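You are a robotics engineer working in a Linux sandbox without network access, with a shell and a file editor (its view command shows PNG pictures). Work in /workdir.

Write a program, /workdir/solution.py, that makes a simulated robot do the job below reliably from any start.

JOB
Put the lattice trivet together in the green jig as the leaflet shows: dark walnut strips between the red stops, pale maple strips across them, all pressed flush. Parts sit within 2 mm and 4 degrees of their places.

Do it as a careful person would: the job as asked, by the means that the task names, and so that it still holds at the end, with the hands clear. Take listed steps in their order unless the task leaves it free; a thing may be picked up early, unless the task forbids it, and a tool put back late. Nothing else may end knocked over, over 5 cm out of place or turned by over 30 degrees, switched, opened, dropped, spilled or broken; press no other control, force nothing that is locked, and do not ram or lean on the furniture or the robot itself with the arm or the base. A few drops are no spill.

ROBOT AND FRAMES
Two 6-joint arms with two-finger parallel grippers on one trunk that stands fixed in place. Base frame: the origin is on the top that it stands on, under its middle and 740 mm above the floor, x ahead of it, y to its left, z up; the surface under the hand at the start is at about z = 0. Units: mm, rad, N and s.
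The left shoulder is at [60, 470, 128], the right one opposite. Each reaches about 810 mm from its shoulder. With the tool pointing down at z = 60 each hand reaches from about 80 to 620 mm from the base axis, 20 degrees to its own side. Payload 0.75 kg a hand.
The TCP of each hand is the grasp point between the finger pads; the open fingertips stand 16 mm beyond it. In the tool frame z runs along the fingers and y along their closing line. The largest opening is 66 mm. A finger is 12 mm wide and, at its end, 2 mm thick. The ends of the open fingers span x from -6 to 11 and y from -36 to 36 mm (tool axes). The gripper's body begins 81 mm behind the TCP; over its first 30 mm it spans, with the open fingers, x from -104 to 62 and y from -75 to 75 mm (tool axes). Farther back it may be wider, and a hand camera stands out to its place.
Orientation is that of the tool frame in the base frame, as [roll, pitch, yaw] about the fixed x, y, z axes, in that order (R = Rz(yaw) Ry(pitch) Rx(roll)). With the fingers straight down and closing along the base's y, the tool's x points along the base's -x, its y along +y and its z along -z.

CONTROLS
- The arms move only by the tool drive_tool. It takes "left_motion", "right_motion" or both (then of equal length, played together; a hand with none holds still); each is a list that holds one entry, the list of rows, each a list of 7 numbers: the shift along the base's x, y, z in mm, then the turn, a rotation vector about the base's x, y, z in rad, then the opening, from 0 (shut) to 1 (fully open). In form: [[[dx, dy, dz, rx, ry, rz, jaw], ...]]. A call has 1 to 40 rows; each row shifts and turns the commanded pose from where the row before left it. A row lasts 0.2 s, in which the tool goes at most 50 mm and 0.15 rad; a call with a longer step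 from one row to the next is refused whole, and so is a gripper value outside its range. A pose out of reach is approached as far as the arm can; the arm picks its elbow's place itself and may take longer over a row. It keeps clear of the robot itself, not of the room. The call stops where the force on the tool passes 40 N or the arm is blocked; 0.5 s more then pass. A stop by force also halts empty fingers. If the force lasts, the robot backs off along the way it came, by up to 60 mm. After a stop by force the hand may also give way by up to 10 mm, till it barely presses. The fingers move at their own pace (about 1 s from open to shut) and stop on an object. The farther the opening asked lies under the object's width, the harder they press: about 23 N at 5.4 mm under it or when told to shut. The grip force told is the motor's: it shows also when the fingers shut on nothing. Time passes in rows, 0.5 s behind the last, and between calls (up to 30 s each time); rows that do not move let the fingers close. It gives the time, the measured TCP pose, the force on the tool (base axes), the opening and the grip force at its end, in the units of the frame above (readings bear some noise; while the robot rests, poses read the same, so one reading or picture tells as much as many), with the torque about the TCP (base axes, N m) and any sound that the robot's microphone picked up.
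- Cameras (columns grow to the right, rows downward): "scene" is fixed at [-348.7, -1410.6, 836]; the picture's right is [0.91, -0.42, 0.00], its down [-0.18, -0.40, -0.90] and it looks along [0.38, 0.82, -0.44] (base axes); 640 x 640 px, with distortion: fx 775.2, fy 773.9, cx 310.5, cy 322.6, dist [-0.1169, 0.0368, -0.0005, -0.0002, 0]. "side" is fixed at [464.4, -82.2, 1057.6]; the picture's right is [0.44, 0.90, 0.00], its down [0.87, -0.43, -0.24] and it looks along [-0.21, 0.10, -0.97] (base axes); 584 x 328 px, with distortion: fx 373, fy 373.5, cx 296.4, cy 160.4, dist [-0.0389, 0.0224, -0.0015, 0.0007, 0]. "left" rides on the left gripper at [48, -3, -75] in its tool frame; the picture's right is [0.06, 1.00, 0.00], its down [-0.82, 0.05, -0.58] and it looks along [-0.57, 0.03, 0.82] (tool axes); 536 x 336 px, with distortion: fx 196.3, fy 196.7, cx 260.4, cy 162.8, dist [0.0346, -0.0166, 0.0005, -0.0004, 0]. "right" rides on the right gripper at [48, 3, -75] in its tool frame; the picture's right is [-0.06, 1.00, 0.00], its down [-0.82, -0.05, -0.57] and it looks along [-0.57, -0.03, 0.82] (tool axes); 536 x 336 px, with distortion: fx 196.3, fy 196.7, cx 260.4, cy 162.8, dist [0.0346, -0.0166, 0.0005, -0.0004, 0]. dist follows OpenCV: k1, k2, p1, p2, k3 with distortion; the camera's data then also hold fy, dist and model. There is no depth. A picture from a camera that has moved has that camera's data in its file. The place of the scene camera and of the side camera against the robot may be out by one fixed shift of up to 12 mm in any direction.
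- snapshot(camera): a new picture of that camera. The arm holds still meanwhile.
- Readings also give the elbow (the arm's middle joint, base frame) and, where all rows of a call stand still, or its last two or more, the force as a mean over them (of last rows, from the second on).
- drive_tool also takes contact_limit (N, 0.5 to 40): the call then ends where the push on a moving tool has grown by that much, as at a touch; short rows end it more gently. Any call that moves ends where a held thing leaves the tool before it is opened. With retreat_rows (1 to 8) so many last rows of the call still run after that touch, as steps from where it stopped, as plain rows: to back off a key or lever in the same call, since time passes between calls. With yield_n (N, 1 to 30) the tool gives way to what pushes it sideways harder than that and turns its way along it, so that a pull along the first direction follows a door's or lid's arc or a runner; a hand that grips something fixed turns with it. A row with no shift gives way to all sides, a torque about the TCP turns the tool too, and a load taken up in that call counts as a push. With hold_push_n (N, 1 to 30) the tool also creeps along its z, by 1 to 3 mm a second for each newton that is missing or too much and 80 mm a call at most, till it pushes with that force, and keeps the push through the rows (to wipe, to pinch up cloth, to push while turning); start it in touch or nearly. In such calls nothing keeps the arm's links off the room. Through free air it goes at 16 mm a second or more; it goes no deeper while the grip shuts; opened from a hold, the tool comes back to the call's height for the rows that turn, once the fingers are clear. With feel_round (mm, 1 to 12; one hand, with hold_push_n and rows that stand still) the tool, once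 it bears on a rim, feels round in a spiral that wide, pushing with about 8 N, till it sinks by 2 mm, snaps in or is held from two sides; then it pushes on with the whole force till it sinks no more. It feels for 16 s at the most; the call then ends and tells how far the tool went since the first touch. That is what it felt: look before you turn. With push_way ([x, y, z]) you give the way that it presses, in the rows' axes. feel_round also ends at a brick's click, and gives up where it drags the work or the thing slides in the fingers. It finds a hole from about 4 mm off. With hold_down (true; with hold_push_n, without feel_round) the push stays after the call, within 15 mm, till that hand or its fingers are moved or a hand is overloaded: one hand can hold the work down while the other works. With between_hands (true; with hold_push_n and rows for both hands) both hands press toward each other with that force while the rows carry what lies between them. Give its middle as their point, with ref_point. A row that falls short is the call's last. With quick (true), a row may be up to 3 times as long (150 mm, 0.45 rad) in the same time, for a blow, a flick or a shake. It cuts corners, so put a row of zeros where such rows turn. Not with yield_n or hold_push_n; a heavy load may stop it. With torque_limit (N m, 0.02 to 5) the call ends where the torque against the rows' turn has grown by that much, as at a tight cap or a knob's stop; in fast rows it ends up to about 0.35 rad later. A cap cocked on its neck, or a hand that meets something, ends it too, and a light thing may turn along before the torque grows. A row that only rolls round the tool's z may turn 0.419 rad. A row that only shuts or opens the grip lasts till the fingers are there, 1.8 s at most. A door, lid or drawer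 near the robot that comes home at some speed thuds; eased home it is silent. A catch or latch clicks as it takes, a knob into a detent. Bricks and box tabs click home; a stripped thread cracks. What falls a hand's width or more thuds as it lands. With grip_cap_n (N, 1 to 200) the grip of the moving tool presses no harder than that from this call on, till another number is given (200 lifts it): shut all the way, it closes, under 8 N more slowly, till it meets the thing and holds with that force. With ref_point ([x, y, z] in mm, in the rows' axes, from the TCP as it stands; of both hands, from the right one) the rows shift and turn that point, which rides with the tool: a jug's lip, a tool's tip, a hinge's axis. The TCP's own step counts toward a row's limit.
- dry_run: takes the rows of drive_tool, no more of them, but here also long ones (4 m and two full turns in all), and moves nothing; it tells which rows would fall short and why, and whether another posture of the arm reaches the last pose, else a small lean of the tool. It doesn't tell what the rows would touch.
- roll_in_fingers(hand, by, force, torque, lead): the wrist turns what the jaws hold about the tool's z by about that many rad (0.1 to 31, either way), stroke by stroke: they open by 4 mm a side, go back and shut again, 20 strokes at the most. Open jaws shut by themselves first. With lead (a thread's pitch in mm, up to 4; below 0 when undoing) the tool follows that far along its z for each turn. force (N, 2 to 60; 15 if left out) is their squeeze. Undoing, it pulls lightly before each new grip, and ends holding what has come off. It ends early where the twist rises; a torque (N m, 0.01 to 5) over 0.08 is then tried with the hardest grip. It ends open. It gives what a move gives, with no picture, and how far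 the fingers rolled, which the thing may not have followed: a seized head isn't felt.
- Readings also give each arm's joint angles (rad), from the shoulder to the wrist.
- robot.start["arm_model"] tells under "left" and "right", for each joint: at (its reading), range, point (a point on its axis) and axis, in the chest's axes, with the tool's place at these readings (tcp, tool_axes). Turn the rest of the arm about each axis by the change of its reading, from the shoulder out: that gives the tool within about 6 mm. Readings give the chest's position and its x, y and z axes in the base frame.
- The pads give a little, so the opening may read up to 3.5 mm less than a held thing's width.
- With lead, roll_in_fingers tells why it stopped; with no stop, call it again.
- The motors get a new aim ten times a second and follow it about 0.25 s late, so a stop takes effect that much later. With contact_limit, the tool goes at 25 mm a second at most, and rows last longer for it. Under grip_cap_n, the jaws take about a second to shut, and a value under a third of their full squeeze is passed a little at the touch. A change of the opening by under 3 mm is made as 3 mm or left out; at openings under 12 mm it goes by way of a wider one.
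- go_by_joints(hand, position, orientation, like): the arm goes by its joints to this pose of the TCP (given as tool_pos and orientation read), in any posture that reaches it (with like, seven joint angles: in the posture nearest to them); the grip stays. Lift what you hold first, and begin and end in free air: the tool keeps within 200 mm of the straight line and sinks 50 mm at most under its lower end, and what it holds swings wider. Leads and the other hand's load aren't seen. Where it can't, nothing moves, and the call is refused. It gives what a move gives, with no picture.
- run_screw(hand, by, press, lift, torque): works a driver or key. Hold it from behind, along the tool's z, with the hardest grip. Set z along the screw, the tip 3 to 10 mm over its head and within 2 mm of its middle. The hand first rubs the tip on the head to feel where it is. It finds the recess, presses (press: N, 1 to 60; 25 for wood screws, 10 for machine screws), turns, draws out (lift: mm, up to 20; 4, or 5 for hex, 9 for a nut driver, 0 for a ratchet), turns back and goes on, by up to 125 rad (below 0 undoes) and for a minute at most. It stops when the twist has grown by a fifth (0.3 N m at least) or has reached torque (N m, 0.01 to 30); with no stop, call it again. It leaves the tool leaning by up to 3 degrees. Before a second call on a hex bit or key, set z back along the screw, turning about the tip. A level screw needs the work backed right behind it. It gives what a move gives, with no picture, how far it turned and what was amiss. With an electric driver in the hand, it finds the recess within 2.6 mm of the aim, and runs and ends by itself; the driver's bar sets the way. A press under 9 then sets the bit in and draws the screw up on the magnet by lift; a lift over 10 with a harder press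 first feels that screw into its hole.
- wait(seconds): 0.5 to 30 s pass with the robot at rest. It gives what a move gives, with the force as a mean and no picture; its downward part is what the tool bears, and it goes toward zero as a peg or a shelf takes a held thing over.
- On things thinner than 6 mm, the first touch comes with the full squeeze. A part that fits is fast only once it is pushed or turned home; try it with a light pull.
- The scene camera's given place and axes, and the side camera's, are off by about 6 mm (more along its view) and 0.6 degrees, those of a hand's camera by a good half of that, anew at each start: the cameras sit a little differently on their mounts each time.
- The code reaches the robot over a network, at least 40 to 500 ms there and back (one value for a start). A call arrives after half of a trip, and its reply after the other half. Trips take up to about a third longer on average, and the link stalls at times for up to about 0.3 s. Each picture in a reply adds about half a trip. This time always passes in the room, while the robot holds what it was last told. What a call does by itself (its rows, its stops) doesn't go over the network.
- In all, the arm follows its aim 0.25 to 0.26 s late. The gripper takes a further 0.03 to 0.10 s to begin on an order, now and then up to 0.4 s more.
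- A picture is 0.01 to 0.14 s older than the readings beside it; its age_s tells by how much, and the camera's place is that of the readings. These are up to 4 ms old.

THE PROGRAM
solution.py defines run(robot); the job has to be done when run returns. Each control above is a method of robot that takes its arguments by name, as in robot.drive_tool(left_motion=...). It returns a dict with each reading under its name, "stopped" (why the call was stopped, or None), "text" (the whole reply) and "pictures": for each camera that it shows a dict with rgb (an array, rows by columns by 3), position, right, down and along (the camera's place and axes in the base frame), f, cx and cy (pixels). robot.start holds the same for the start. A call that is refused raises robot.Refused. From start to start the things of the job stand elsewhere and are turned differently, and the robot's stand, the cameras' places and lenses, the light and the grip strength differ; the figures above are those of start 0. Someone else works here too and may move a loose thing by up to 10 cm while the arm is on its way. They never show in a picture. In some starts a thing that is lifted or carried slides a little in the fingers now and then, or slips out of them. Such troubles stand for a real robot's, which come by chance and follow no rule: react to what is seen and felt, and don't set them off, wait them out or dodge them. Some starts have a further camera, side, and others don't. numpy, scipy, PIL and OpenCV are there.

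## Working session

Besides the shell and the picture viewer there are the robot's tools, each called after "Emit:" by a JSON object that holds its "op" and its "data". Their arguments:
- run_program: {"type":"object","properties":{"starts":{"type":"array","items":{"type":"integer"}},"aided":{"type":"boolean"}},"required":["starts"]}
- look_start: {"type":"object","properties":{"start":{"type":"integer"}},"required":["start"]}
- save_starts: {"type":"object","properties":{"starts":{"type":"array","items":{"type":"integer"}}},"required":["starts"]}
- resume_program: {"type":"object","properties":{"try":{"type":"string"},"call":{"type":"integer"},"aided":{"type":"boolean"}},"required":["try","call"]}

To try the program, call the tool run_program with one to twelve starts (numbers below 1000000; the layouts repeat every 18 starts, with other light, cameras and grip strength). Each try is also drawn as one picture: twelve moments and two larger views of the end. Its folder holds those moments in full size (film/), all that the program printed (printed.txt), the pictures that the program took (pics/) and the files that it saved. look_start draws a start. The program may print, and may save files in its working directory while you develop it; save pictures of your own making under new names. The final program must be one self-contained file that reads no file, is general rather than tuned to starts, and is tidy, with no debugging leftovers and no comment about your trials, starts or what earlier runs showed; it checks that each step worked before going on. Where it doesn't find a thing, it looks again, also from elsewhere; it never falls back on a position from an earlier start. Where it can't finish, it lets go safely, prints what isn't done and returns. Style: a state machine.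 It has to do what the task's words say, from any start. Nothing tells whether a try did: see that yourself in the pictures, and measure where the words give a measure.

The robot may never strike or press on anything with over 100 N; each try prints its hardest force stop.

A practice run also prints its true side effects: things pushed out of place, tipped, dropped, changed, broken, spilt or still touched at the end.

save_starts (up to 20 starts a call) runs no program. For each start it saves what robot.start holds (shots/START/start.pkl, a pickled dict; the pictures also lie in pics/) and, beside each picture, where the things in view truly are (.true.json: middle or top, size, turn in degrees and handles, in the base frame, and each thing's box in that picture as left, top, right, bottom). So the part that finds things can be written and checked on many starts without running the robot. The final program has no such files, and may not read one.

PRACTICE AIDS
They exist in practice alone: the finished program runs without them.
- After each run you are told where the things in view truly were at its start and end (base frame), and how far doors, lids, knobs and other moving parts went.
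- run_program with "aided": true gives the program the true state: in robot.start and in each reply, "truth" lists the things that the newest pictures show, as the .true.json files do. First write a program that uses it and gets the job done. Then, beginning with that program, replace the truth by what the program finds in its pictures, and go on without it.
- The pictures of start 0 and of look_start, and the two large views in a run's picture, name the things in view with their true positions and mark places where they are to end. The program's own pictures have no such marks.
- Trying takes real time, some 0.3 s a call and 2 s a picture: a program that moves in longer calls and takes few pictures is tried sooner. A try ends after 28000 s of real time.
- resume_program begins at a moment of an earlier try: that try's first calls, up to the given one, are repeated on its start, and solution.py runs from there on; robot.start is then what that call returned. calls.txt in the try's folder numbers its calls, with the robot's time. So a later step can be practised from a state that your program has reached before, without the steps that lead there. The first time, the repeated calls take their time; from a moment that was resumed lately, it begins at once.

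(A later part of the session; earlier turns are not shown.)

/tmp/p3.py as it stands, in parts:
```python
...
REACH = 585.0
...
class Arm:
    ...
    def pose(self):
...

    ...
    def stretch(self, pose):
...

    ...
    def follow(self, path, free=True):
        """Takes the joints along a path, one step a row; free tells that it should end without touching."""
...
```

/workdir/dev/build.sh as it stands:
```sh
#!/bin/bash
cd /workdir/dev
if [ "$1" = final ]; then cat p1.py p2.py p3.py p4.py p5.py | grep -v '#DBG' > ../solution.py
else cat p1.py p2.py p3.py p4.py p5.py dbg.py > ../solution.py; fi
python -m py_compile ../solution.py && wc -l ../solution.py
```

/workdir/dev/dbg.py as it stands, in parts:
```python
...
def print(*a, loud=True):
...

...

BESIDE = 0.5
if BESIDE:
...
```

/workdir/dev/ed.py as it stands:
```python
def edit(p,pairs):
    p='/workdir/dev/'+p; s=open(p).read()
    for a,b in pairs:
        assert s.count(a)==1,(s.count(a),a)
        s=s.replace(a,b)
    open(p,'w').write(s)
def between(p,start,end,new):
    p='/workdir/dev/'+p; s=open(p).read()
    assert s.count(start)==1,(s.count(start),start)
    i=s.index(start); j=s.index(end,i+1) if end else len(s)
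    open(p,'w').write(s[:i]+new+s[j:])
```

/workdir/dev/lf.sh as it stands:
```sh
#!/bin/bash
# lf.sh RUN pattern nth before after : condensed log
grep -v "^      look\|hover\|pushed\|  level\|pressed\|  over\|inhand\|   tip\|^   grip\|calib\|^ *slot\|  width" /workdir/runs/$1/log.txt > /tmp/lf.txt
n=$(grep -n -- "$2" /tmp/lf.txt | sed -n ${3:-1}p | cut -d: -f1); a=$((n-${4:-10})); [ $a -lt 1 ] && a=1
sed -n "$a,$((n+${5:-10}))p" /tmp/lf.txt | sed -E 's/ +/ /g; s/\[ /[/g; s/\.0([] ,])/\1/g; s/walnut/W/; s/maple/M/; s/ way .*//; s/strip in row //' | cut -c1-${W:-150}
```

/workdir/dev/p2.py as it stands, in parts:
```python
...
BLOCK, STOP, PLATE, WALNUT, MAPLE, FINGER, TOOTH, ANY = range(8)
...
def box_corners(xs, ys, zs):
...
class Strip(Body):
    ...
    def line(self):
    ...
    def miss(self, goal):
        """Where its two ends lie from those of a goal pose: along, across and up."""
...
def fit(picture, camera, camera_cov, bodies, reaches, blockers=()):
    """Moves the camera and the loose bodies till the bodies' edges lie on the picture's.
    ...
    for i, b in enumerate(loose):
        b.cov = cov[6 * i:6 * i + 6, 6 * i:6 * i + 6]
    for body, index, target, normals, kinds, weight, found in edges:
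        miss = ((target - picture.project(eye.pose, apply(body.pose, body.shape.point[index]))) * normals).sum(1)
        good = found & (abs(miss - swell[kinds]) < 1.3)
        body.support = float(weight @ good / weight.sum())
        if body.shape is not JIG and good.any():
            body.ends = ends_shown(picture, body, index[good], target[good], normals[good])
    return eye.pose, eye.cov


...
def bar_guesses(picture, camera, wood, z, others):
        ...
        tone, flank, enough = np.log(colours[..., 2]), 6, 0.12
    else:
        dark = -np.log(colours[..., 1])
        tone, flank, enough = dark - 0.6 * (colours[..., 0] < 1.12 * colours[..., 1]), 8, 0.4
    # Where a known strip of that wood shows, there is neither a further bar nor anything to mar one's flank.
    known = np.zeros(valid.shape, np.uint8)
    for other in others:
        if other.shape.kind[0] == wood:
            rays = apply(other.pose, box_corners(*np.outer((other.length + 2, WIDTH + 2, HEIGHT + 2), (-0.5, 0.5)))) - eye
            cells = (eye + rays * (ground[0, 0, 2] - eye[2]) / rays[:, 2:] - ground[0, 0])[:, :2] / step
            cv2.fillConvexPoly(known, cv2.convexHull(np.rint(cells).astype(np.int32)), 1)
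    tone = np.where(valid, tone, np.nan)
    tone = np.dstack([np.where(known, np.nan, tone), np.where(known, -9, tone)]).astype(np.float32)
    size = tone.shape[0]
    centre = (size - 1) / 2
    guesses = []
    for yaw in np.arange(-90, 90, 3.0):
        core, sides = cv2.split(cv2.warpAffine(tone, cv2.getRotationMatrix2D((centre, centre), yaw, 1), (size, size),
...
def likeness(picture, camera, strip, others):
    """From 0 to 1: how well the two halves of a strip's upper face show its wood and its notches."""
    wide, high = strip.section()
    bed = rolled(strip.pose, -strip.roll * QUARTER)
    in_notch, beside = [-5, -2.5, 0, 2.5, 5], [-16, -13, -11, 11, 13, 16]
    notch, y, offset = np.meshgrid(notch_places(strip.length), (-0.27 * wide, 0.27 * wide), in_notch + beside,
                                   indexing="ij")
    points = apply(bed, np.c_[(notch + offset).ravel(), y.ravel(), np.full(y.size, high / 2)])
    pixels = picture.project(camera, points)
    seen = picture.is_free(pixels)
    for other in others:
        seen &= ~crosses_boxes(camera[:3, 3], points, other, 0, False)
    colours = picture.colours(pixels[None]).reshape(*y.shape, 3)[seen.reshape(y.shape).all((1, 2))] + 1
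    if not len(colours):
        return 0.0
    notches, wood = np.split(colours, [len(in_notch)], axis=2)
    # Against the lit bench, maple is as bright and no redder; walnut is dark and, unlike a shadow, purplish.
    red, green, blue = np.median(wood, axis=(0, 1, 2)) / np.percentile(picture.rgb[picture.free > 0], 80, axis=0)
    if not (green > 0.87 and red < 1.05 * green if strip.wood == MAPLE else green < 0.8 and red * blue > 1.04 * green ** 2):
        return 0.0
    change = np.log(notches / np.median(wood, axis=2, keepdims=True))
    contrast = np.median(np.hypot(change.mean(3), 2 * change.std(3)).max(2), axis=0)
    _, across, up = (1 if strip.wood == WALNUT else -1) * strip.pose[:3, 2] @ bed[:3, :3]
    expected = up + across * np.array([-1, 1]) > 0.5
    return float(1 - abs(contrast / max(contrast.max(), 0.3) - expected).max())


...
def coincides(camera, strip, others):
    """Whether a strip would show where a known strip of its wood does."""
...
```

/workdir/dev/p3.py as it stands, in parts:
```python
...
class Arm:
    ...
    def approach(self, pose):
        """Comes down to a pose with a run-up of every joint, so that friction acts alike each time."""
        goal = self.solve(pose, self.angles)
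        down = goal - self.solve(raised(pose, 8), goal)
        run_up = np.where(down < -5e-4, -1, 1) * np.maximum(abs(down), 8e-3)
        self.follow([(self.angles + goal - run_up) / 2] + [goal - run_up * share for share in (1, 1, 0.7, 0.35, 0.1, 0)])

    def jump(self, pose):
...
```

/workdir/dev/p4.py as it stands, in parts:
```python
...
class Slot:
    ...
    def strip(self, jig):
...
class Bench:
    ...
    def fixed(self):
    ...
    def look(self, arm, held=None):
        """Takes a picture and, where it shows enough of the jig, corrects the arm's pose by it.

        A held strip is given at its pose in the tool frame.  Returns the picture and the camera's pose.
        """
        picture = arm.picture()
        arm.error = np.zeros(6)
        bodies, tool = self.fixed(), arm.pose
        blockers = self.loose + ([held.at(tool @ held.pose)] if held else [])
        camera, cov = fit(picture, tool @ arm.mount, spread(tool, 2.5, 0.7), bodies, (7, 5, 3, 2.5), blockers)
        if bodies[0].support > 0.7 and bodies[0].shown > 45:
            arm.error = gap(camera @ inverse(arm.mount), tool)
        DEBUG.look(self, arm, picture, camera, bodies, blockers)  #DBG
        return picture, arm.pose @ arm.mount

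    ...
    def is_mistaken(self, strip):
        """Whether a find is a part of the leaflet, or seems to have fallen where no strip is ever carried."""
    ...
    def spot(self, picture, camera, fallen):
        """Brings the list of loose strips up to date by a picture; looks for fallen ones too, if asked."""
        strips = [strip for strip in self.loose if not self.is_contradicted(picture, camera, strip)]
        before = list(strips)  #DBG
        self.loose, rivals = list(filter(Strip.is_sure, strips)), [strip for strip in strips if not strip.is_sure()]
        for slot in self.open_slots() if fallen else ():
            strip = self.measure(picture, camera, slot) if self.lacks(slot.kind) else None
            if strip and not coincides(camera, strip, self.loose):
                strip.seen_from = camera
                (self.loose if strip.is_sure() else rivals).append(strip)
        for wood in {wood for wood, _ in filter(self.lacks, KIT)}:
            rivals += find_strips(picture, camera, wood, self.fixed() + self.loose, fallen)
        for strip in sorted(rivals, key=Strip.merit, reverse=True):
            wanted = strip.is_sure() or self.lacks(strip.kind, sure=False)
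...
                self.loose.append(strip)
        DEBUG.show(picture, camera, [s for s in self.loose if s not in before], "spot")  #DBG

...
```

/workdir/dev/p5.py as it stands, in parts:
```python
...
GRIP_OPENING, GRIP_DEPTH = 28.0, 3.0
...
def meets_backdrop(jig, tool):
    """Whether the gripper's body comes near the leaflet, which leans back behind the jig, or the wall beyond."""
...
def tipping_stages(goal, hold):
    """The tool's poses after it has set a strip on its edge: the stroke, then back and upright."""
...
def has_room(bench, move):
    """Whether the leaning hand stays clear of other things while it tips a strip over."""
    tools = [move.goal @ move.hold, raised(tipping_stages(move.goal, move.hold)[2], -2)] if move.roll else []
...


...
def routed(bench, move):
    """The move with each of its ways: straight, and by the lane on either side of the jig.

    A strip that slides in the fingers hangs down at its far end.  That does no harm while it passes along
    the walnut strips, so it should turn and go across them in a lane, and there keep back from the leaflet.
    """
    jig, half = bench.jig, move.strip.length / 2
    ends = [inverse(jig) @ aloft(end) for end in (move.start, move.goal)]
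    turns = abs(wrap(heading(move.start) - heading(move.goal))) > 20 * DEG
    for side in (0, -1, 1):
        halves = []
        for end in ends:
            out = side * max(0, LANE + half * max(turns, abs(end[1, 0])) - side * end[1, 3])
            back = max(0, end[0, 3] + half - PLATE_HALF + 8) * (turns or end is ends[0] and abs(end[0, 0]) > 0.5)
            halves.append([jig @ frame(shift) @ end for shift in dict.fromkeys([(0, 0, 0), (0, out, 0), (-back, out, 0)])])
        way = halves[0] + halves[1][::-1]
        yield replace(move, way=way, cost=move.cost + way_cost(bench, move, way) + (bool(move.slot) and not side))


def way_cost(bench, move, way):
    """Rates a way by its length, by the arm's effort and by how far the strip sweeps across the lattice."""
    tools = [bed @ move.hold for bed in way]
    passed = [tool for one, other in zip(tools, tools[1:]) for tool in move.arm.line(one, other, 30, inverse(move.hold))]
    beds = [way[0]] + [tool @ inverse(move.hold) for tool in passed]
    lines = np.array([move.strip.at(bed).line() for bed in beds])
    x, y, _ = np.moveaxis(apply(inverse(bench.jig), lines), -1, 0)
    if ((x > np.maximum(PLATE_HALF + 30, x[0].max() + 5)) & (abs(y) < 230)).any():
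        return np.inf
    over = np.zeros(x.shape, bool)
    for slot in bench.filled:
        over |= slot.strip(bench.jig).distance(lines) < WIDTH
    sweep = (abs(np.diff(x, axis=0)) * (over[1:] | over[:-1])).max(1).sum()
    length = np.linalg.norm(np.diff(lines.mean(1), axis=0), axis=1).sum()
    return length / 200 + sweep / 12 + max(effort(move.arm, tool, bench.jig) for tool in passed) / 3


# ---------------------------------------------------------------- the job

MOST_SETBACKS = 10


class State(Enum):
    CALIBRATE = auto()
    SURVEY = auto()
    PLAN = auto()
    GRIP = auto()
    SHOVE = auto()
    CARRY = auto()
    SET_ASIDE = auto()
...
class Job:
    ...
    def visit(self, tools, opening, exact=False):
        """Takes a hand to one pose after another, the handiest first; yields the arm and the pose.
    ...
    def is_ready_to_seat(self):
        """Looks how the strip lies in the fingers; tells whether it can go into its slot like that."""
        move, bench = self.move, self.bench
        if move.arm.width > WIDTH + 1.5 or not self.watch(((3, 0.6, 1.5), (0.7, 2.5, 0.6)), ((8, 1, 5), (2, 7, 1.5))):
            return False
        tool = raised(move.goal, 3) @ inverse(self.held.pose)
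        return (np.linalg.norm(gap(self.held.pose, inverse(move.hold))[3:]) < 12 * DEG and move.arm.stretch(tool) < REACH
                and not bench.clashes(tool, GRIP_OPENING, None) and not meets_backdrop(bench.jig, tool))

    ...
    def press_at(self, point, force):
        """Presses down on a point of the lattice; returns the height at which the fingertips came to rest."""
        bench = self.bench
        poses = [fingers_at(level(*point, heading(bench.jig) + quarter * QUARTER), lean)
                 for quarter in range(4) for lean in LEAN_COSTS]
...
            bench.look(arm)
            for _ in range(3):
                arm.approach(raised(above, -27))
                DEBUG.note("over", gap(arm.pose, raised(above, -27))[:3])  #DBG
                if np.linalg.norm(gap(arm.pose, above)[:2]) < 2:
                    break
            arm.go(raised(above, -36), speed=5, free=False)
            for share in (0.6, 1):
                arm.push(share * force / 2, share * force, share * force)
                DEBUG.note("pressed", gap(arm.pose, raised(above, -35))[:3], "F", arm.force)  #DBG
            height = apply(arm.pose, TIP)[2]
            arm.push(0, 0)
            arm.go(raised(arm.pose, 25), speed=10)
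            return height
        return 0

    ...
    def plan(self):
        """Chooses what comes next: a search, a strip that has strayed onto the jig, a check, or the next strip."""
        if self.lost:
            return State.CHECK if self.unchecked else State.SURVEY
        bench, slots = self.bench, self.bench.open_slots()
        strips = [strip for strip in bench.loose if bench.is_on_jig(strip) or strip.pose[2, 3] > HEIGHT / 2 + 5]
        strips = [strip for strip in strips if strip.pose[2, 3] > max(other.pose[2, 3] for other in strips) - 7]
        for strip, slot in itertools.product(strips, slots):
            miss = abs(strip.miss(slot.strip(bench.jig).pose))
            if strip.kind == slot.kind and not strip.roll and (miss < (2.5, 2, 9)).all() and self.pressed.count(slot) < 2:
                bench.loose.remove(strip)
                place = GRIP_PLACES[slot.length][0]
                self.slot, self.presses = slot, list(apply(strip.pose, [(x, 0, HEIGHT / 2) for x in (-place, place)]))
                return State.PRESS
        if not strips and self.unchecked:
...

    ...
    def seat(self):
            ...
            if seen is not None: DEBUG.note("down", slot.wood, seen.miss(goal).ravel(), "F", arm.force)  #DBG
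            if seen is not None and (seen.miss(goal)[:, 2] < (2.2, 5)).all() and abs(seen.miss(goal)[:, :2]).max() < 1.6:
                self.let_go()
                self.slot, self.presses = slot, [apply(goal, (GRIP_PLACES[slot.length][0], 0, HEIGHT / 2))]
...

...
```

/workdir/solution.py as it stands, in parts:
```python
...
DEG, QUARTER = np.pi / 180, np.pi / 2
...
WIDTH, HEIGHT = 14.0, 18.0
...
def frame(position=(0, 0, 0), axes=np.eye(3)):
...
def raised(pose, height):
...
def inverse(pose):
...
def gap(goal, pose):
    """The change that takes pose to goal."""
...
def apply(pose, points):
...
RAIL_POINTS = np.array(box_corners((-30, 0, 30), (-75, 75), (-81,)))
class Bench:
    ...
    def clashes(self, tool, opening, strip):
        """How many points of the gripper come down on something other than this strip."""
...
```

```bash
cd /workdir; W=140 dev/lf.sh 024_start32 "is not in its place" 1 26 62 | grep -v "^== PLAN\|^== CHECK"
```

```text
 check long M -1 [0. 0.1 -2.5 -0. -0.1 -0.3]
 check long M -1 [-0.1 0.1 0.1 -0.1 0.2 -1.3]
== SURVEY t=1153.9 pic=127
 spot M 208 [311.2 -229. 5.3] -5.2 sup 1 198 roll -1 like 0.99 [1, 1] truth 208 [318, -226, 7] -4 tilt 90 [0, 14]
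 move right 4.7 long M +0 [223.4 -336.5 5.2] -2.3 [316.4 -73.3 21. ] -1 [-60. 0. 13.5] roll 0
== GRIP t=1156.6 pic=128
 grip M 208 [224.3 -336.2 7.2] -2.6 sup 1 134 roll 0 like 0.97 [0, 1] truth 208 [232, -335, 9] -1 tilt 0 [0, 18]
 grip M 208 [221.5 -337.7 7.6] -2.4 sup 0.99 176 roll 0 like 0.94 [1, 1] truth 208 [232, -335, 9] -1 tilt 0 [0, 18]
== CARRY t=1175.6 pic=130
 TESTDROP 25/27 roll 0
CARRY: test drop
== RECOVER t=1184.8 pic=130
 RECOVER right 0 [256.2 -72.2 78. ] [1. 1.6 -2.6]
 check long M -1 [-0. 0.1 -1.7 -0. -0. -0.2]
== SURVEY t=1189.7 pic=131
 spot M 208 [316.4 -74.1 22.5] -0.9 sup 0.79 157 roll 0 like 0.82 [1, 1] truth 208 [321, -74, 26] 0 tilt 45 [14, 37]
 spot M 208 [316.3 -74.3 23.8] -1 sup 0.94 110 roll 0 like 0.83 [1, 1] truth 208 [321, -74, 26] 0 tilt 45 [14, 37]
== PRESS t=1235.8 pic=135
The long M +0 is not in its place.
== SURVEY t=1259.1 pic=137
 spot M 208 [316.7 -73.9 24.2] -1.2 sup 0.76 176 roll 0 like 0.81 [1, 1] truth 208 [321, -74, 26] 0 tilt 43 [14, 37]
 spot M 208 [316.6 -73.9 23.8] -1 sup 0.89 176 roll 0 like 0.81 [1, 1] truth 208 [321, -74, 26] 0 tilt 43 [14, 37]
 spot M 208 [316.1 -74.1 23.8] -1 sup 0.77 176 roll 0 like 0.76 [1, 1] truth 208 [321, -74, 26] 0 tilt 43 [14, 37]
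 spot M 208 [316.3 -73.7 24.7] -1 sup 0.9 108 roll 0 like 0.77 [1, 1] truth 208 [321, -74, 26] 0 tilt 43 [14, 37]
 spot M 208 [316.4 -73.7 19.9] -1 sup 0.97 70 roll 0 like 0.87 [1, 1] truth 208 [321, -74, 26] 0 tilt 43 [14, 37]
== PRESS t=1315.5 pic=142
The long M +0 is not in its place.
== SURVEY t=1341.2 pic=144
 spot M 208 [317.5 -74. 28.2] -1 sup 0.91 176 roll 0 like 0.86 [1, 1] truth 208 [321, -74, 26] 0 tilt 43 [14, 37]
 move right 1.1 long M +0 [317.5 -74. 28.2] -1 [316.4 -73.3 21. ] -1 [-60. 0. 13.5] roll 0
== GRIP t=1346.4 pic=145
 grip M 208 [315. -74.3 30. ] -1.1 sup 0.88 176 roll 0 like 0.81 [1, 0] truth 208 [321, -74, 26] 0 tilt 43 [14, 37]
 grip M 208 [316.3 -74.1 30.2] -0.8 sup 0.84 176 roll 0 like 0.69 [1, 0] truth 208 [321, -74, 26] 0 tilt 43 [14, 37]
The strip no longer lies as it did.
== SURVEY t=1358.1 pic=147
 spot M 208 [317.6 -73.8 27.2] -1.1 sup 0.91 176 roll 0 like 0.84 [1, 1] truth 208 [321, -74, 26] 0 tilt 43 [14, 37]
 move right 5.3 long M +0 [317.6 -73.8 27.2] 178.9 [316.4 -73.3 21. ] -1 [-60. 0. 13.5] roll 0
== GRIP t=1360.9 pic=148
 grip M 208 [317.8 -74.3 28.3] 178.9 sup 0.83 176 roll 0 like 0.86 [1, 0] truth 208 [321, -74, 26] 0 tilt 43 [14, 37]
The strip no longer lies as it did.
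== SURVEY t=1379.7 pic=149
 spot M 208 [316.7 -73.9 23.8] -1 sup 0.9 176 roll 0 like 0.81 [1, 1] truth 208 [321, -74, 26] 0 tilt 43 [14, 37]
 move right 3.5 long M +0 [316.7 -73.9 23.8] -1 [316.4 -73.3 21. ] -1 [-65.8 0. 13.5] roll 0
== GRIP t=1401.6 pic=151
 grip M 208 [303.4 -73.7 28.7] -1.1 sup 0.79 176 roll 0 like 0.81 [1, 0] truth 208 [321, -74, 26] 0 tilt 43 [14, 37]
 grip M 208 [305.4 -73.2 31.1] -0.9 sup 0.74 176 roll 0 like 0.73 [1, 0] truth 208 [321, -74, 26] 0 tilt 43 [14, 37]
The fingers did not close on the strip as they should.
== SURVEY t=1424 pic=153
 spot M 208 [316.9 -74.8 23.8] -1 sup 0.82 176 roll 0 like 0.86 [1, 1] truth 208 [322, -75, 26] 0 tilt 50 [15, 37]
 spot M 208 [316.3 -74.8 24.4] -0.9 sup 0.72 181 roll 0 like 0.75 [1, 1] truth 208 [322, -75, 26] 0 tilt 50 [15, 37]
 spot M 208 [316.4 -74.9 24.3] -0.9 sup 0.92 109 roll 0 like 0.83 [1, 1] truth 208 [322, -75, 26] 0 tilt 50 [15, 37]
 move right 9 long M +0 [316.4 -74.9 24.3] -0.9 [316.4 -73.3 21. ] -1 [-56.6 0. 12.5] roll 0
== GRIP t=1469.8 pic=157
 grip M 208 [317.6 -74.9 28.4] -1.1 sup 0.85 176 roll 0 like 0.81 [1, 0] truth 208 [322, -75, 26] 0 tilt 50 [15, 37]
 grip M 208 [318.6 -74.5 29.6] -0.8 sup 0.81 176 roll 0 like 0.77 [1, 0] truth 208 [322, -75, 26] 0 tilt 50 [15, 37]
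The fingers did not close on the strip as they should.
== SURVEY t=1486.4 pic=159
 spot M 208 [317.8 -74.2 26.6] -1.1 sup 0.92 176 roll 0 like 0.94 [1, 1] truth 208 [321, -74, 26] 0 tilt 36 [15, 38]
 move right 11.2 long M +0 [317.8 -74.2 26.6] 178.9 [316.4 -73.3 21. ] -1 [-60. 0. 13.5] roll 0
== GRIP t=1488.4 pic=160
 grip M 208 [318.1 -74.6 28.5] 179 sup 0.85 176 roll 0 like 0.95 [1, 0] truth 208 [321, -74, 26] 0 tilt 36 [15, 38]
 grip M 208 [316.6 -74.6 29.9] 178.9 sup 0.81 176 roll 0 like 0.92 [1, 0] truth 208 [321, -74, 26] 0 tilt 36 [15, 38]
== CARRY t=1512.3 pic=162
CARRY: stopped in row 6 (right hand): the held thing left the tool; the commanded pose is now the measured one
== RECOVER t=1516.3 pic=162
 RECOVER right 0 [378.3 -154.2 84.7] [3.2 3.4 0.5]
 check long M -1 None
 check long M -1 None
 check long M -1 None
 check long M -1 None
The long M -1 is not in its place.
```

```bash
cd /workdir/dev; cat > /tmp/e.py <<'E'
exec(open('/workdir/dev/ed.py').read())
edit('p5.py',[
('''    """Whether the leaning hand stays clear of other things while it tips a strip over."""
    tools = [move.goal @ move.hold, raised(tipping_stages(move.goal, move.hold)[2], -2)] if move.roll else []
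    return not any(bench.clashes(tool, GRIP_OPENING, move.strip) or meets_backdrop(bench.jig, tool) for tool in tools)
''','''    """Whether the leaning hand stays over the work area and clear of other things while it tips a strip over."""
    tools = [move.goal @ move.hold, raised(tipping_stages(move.goal, move.hold)[2], -2)] if move.roll else []
    return not any(bench.clashes(tool, GRIP_OPENING, move.strip) or meets_backdrop(bench.jig, tool)
                   or abs(apply(inverse(bench.jig) @ tool, RAIL_POINTS)[:, 1]).max() > 410 for tool in tools)
'''),
('''            if seen is not None and (seen.miss(goal)[:, 2] < (2.2, 5)).all() and abs(seen.miss(goal)[:, :2]).max() < 1.6:
''','''            # The far end may still stand a little proud.  A maple strip that is down is held by its notches.
            if seen is not None and (abs(seen.miss(goal)) < [(1.6 if walnut else 4, 1.6, up) for up in (2.2, 5)]).all():
'''),
])
E
python /tmp/e.py; grep -n "seen.miss(goal)) <" p5.py; sed -n 303,350p p2.py; ./build.sh final; awk 'length>120{print FILENAME": "FNR": "length}' ../solution.py; python -m pyflakes ../solution.py 2>&1 | head
```

```text
596:            if seen is not None and (abs(seen.miss(goal)) < [(1.6 if walnut else 4, 1.6, up) for up in (2.2, 5)]).all():
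        # An edge with more of the same strip behind it shows only at the teeth of a walnut strip.
        backed, rays = crosses_boxes(eye, points, body, -0.8, True), points - eye
        kinds[backed & (np.hypot(*rays[:, :2].T) > -rays[:, 2])] = TOOTH
        use &= ~backed | (body.tracked and shape.kind[0] == WALNUT) & (abs(shape.tangent[index, 1]) > 0.9)
    for other in others:
        alike = shape.kind[0] == other.shape.kind[0] and (body.tracked or shape.kind[0] == WALNUT)
        if other is not body:
            use &= ~crosses_boxes(eye, points, other, 1.0, shape is JIG or alike)
        if body.tracked and other.shape is JIG:
            use &= ~crosses_boxes(eye, points, other, 2.5, True, STOPS)
    index, points = index[use], points[use]
    axes = body.pose[:3, :3].T
    pixels, normals, scale = picture.normals(camera, points, shape.tangent[index] @ axes, outward[index] @ axes)
    return index, pixels, normals, kinds[use], np.minimum(1, scale * SPACING / 4)


def fit(picture, camera, camera_cov, bodies, reaches, blockers=()):
    """Moves the camera and the loose bodies till the bodies' edges lie on the picture's.

    The edges are searched within each of the reaches (pixels) in turn.  Each body gets its
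    pose, covariance and the share of its edges that the picture bears out.  Returns the
    camera's pose and covariance.
    """
    eye = Body(None, camera, camera_cov)
    loose = [b for b in [eye, *bodies] if b.cov is not None]
    column = {id(b): 6 * i for i, b in enumerate(loose)}
    expected = [b.pose for b in loose]
    size = 6 * len(loose) + len(EDGE_STEP)
    prior = np.eye(size) / 0.3 ** 2
    for i, b in enumerate(loose):
        prior[6 * i:6 * i + 6, 6 * i:6 * i + 6] = np.linalg.inv(b.cov)
    # Blur and glare make each kind of thing look a little larger or smaller than it is.
    swell = np.zeros(len(EDGE_STEP))
    information = prior
    for reach in reaches:
        edges = []
        for body in bodies:
            index, pixels, normals, kinds, weight = visible_edges(picture, eye.pose, body, [*bodies, *blockers])
            body.shown, body.support, body.ends = len(index), 0.0, (False, False)
            if len(index):
                target, found = picture.find_edges(pixels, normals, kinds, reach)
                edges.append((body, index, target, normals, kinds, weight, found))
        for _ in range(3):
            information = prior.copy()
            pull = prior @ np.concatenate([gap(e, b.pose) for e, b in zip(expected, loose)] + [-swell])
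            for body, index, target, normals, kinds, weight, found in edges:
                points = apply(body.pose, body.shape.point[index])
                miss = ((target - picture.project(eye.pose, points)) * normals).sum(1) - swell[kinds]
1770 ../solution.py
../solution.py: 573: 122
../solution.py: 616: 124
../solution.py: 918: 121
../solution.py: 1100: 123
../solution.py: 1268: 123
../solution.py: 1276: 121
../solution.py: 1454: 121
../solution.py: 1496: 123
../solution.py: 1566: 122
python3.13: No module named pyflakes
```

```bash
cd /workdir/dev; cat > /tmp/e.py <<'E'
exec(open('/workdir/dev/ed.py').read())
edit('p5.py',[
('''            # The far end may still stand a little proud.  A maple strip that is down is held by its notches.
            if seen is not None and (abs(seen.miss(goal)) < [(1.6 if walnut else 4, 1.6, up) for up in (2.2, 5)]).all():
''','''            if seen and is_seated(seen, goal):
'''),
('''# ---------------------------------------------------------------- the job

MOST_SETBACKS = 10

''','''# ---------------------------------------------------------------- the job

MOST_SETBACKS = 10


def is_seated(strip, goal):
    """Whether a strip has gone into its slot, though its far end may still stand a little proud."""
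    along, across, up = strip.miss(goal).T
    leeway = 1.6 if strip.wood == WALNUT else 4     # a maple strip that is down is held by its notches
    return (up < (2.2, 5)).all() and abs(across).max() < 1.6 and abs(along).max() < leeway

'''),
('''            halves.append([jig @ frame(shift) @ end for shift in dict.fromkeys([(0, 0, 0), (0, out, 0), (-back, out, 0)])])
''','''            shifts = dict.fromkeys([(0, 0, 0), (0, out, 0), (-back, out, 0)])
            halves.append([jig @ frame(shift) @ end for shift in shifts])
'''),
('''    passed = [tool for one, other in zip(tools, tools[1:]) for tool in move.arm.line(one, other, 30, inverse(move.hold))]
''','''    passed = [tool for leg in itertools.pairwise(tools) for tool in move.arm.line(*leg, 30, inverse(move.hold))]
'''),
('''        return (np.linalg.norm(gap(self.held.pose, inverse(move.hold))[3:]) < 12 * DEG and move.arm.stretch(tool) < REACH
''','''        turned = np.linalg.norm(gap(self.held.pose, inverse(move.hold))[3:])
        return (turned < 12 * DEG and move.arm.stretch(tool) < REACH
'''),
('''        for arm, above in self.visit([raised(pose, 35) for pose in poses if not meets_backdrop(bench.jig, pose)], 0, True):
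''','''        poses = [raised(pose, 35) for pose in poses if not meets_backdrop(bench.jig, pose)]
        for arm, above in self.visit(poses, 0, exact=True):
'''),
('''            if strip.kind == slot.kind and not strip.roll and (miss < (2.5, 2, 9)).all() and self.pressed.count(slot) < 2:
''','''            lies_over = strip.kind == slot.kind and not strip.roll and (miss < (2.5, 2, 9)).all()
            if lies_over and self.pressed.count(slot) < 2:
'''),
])
edit('p2.py',[
('''            rays = apply(other.pose, box_corners(*np.outer((other.length + 2, WIDTH + 2, HEIGHT + 2), (-0.5, 0.5)))) - eye
''','''            corners = box_corners(*np.outer((other.length + 2, WIDTH + 2, HEIGHT + 2), (-0.5, 0.5)))
            rays = apply(other.pose, corners) - eye
'''),
('''    if not (green > 0.87 and red < 1.05 * green if strip.wood == MAPLE else green < 0.8 and red * blue > 1.04 * green ** 2):
''','''    coloured = {MAPLE: green > 0.87 and red < 1.05 * green, WALNUT: green < 0.8 and red * blue > 1.04 * green ** 2}
    if not coloured[strip.wood]:
'''),
])
edit('p3.py',[
('''        self.follow([(self.angles + goal - run_up) / 2] + [goal - run_up * share for share in (1, 1, 0.7, 0.35, 0.1, 0)])
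''','''        halfway = (self.angles + goal - run_up) / 2
        self.follow([halfway] + [goal - run_up * share for share in (1, 1, 0.7, 0.35, 0.1, 0)])
'''),
])
edit('p4.py',[
('''            if wanted and not self.is_mistaken(strip) and not coincides(strip.seen_from, strip, self.fixed() + self.loose):
''','''            known = coincides(strip.seen_from, strip, self.fixed() + self.loose)
            if wanted and not known and not self.is_mistaken(strip):
'''),
])
s=open('/workdir/dev/dbg.py').read().replace('BESIDE = 0.5','BESIDE = 0.0'); open('/workdir/dev/dbg.py','w').write(s)
E
python /tmp/e.py; ./build.sh final; awk 'length>120{print FILENAME": "FNR": "length}' ../solution.py
cat > unused.py <<'E'
import ast,re,collections
s=open('/workdir/solution.py').read(); t=ast.parse(s)
names=collections.Counter(re.findall(r'[A-Za-z_][A-Za-z_0-9]*',s))
for n in ast.walk(t):
    if isinstance(n,(ast.FunctionDef,ast.ClassDef)) and names[n.name]<2: print('def',n.name)
    if isinstance(n,ast.Name) and isinstance(n.ctx,ast.Store) and names[n.id]<2: print('var',n.id,n.lineno)
    if isinstance(n,ast.Attribute) and isinstance(n.ctx,ast.Store) and names[n.attr]<2: print('attr',n.attr)
    if isinstance(n,ast.FunctionDef):
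        st={x.id for x in ast.walk(n) if isinstance(x,ast.Name) and isinstance(x.ctx,ast.Store)}|{a.arg for a in n.args.args}
        ld={x.id for x in ast.walk(n) if isinstance(x,ast.Name) and isinstance(x.ctx,ast.Load)}
        if st-ld-{'_','self'}: print(n.name,st-ld-{'_','self'})
E
python unused.py; ./build.sh
```

```text
1784 ../solution.py
def __str__
look {'cov'}
def survey
def grip
def shove
def seat
def press
def recover
def give_up
def finish
1909 ../solution.py
```

```bash
cd /workdir/dev; sed -i 's/        camera, cov = fit(picture, tool @ arm.mount/        camera, _ = fit(picture, tool @ arm.mount/' p4.py; grep -n "= fit(\|return fit(" p*.py | cut -c1-140; ./build.sh
```

```text
p4.py:104:        camera, _ = fit(picture, tool @ arm.mount, spread(tool, 2.5, 0.7), bodies, (7, 5, 3, 2.5), blockers)
1909 ../solution.py
```

```bash
cd /workdir/dev; cat > /tmp/e.py <<'E'
exec(open('/workdir/dev/ed.py').read())
edit('p4.py',[('camera, _ = fit(','camera = fit(')])
edit('p2.py',[('''    return eye.pose, eye.cov
''','''    return eye.pose
'''),('''    pose, covariance and the share of its edges that the picture bears out.  Returns the
    camera's pose and covariance.
''','''    pose, covariance and the share of its edges that the picture bears out.  Returns the
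    camera's pose.
''')])
E
python /tmp/e.py; ./build.sh
```

```text
1909 ../solution.py
```

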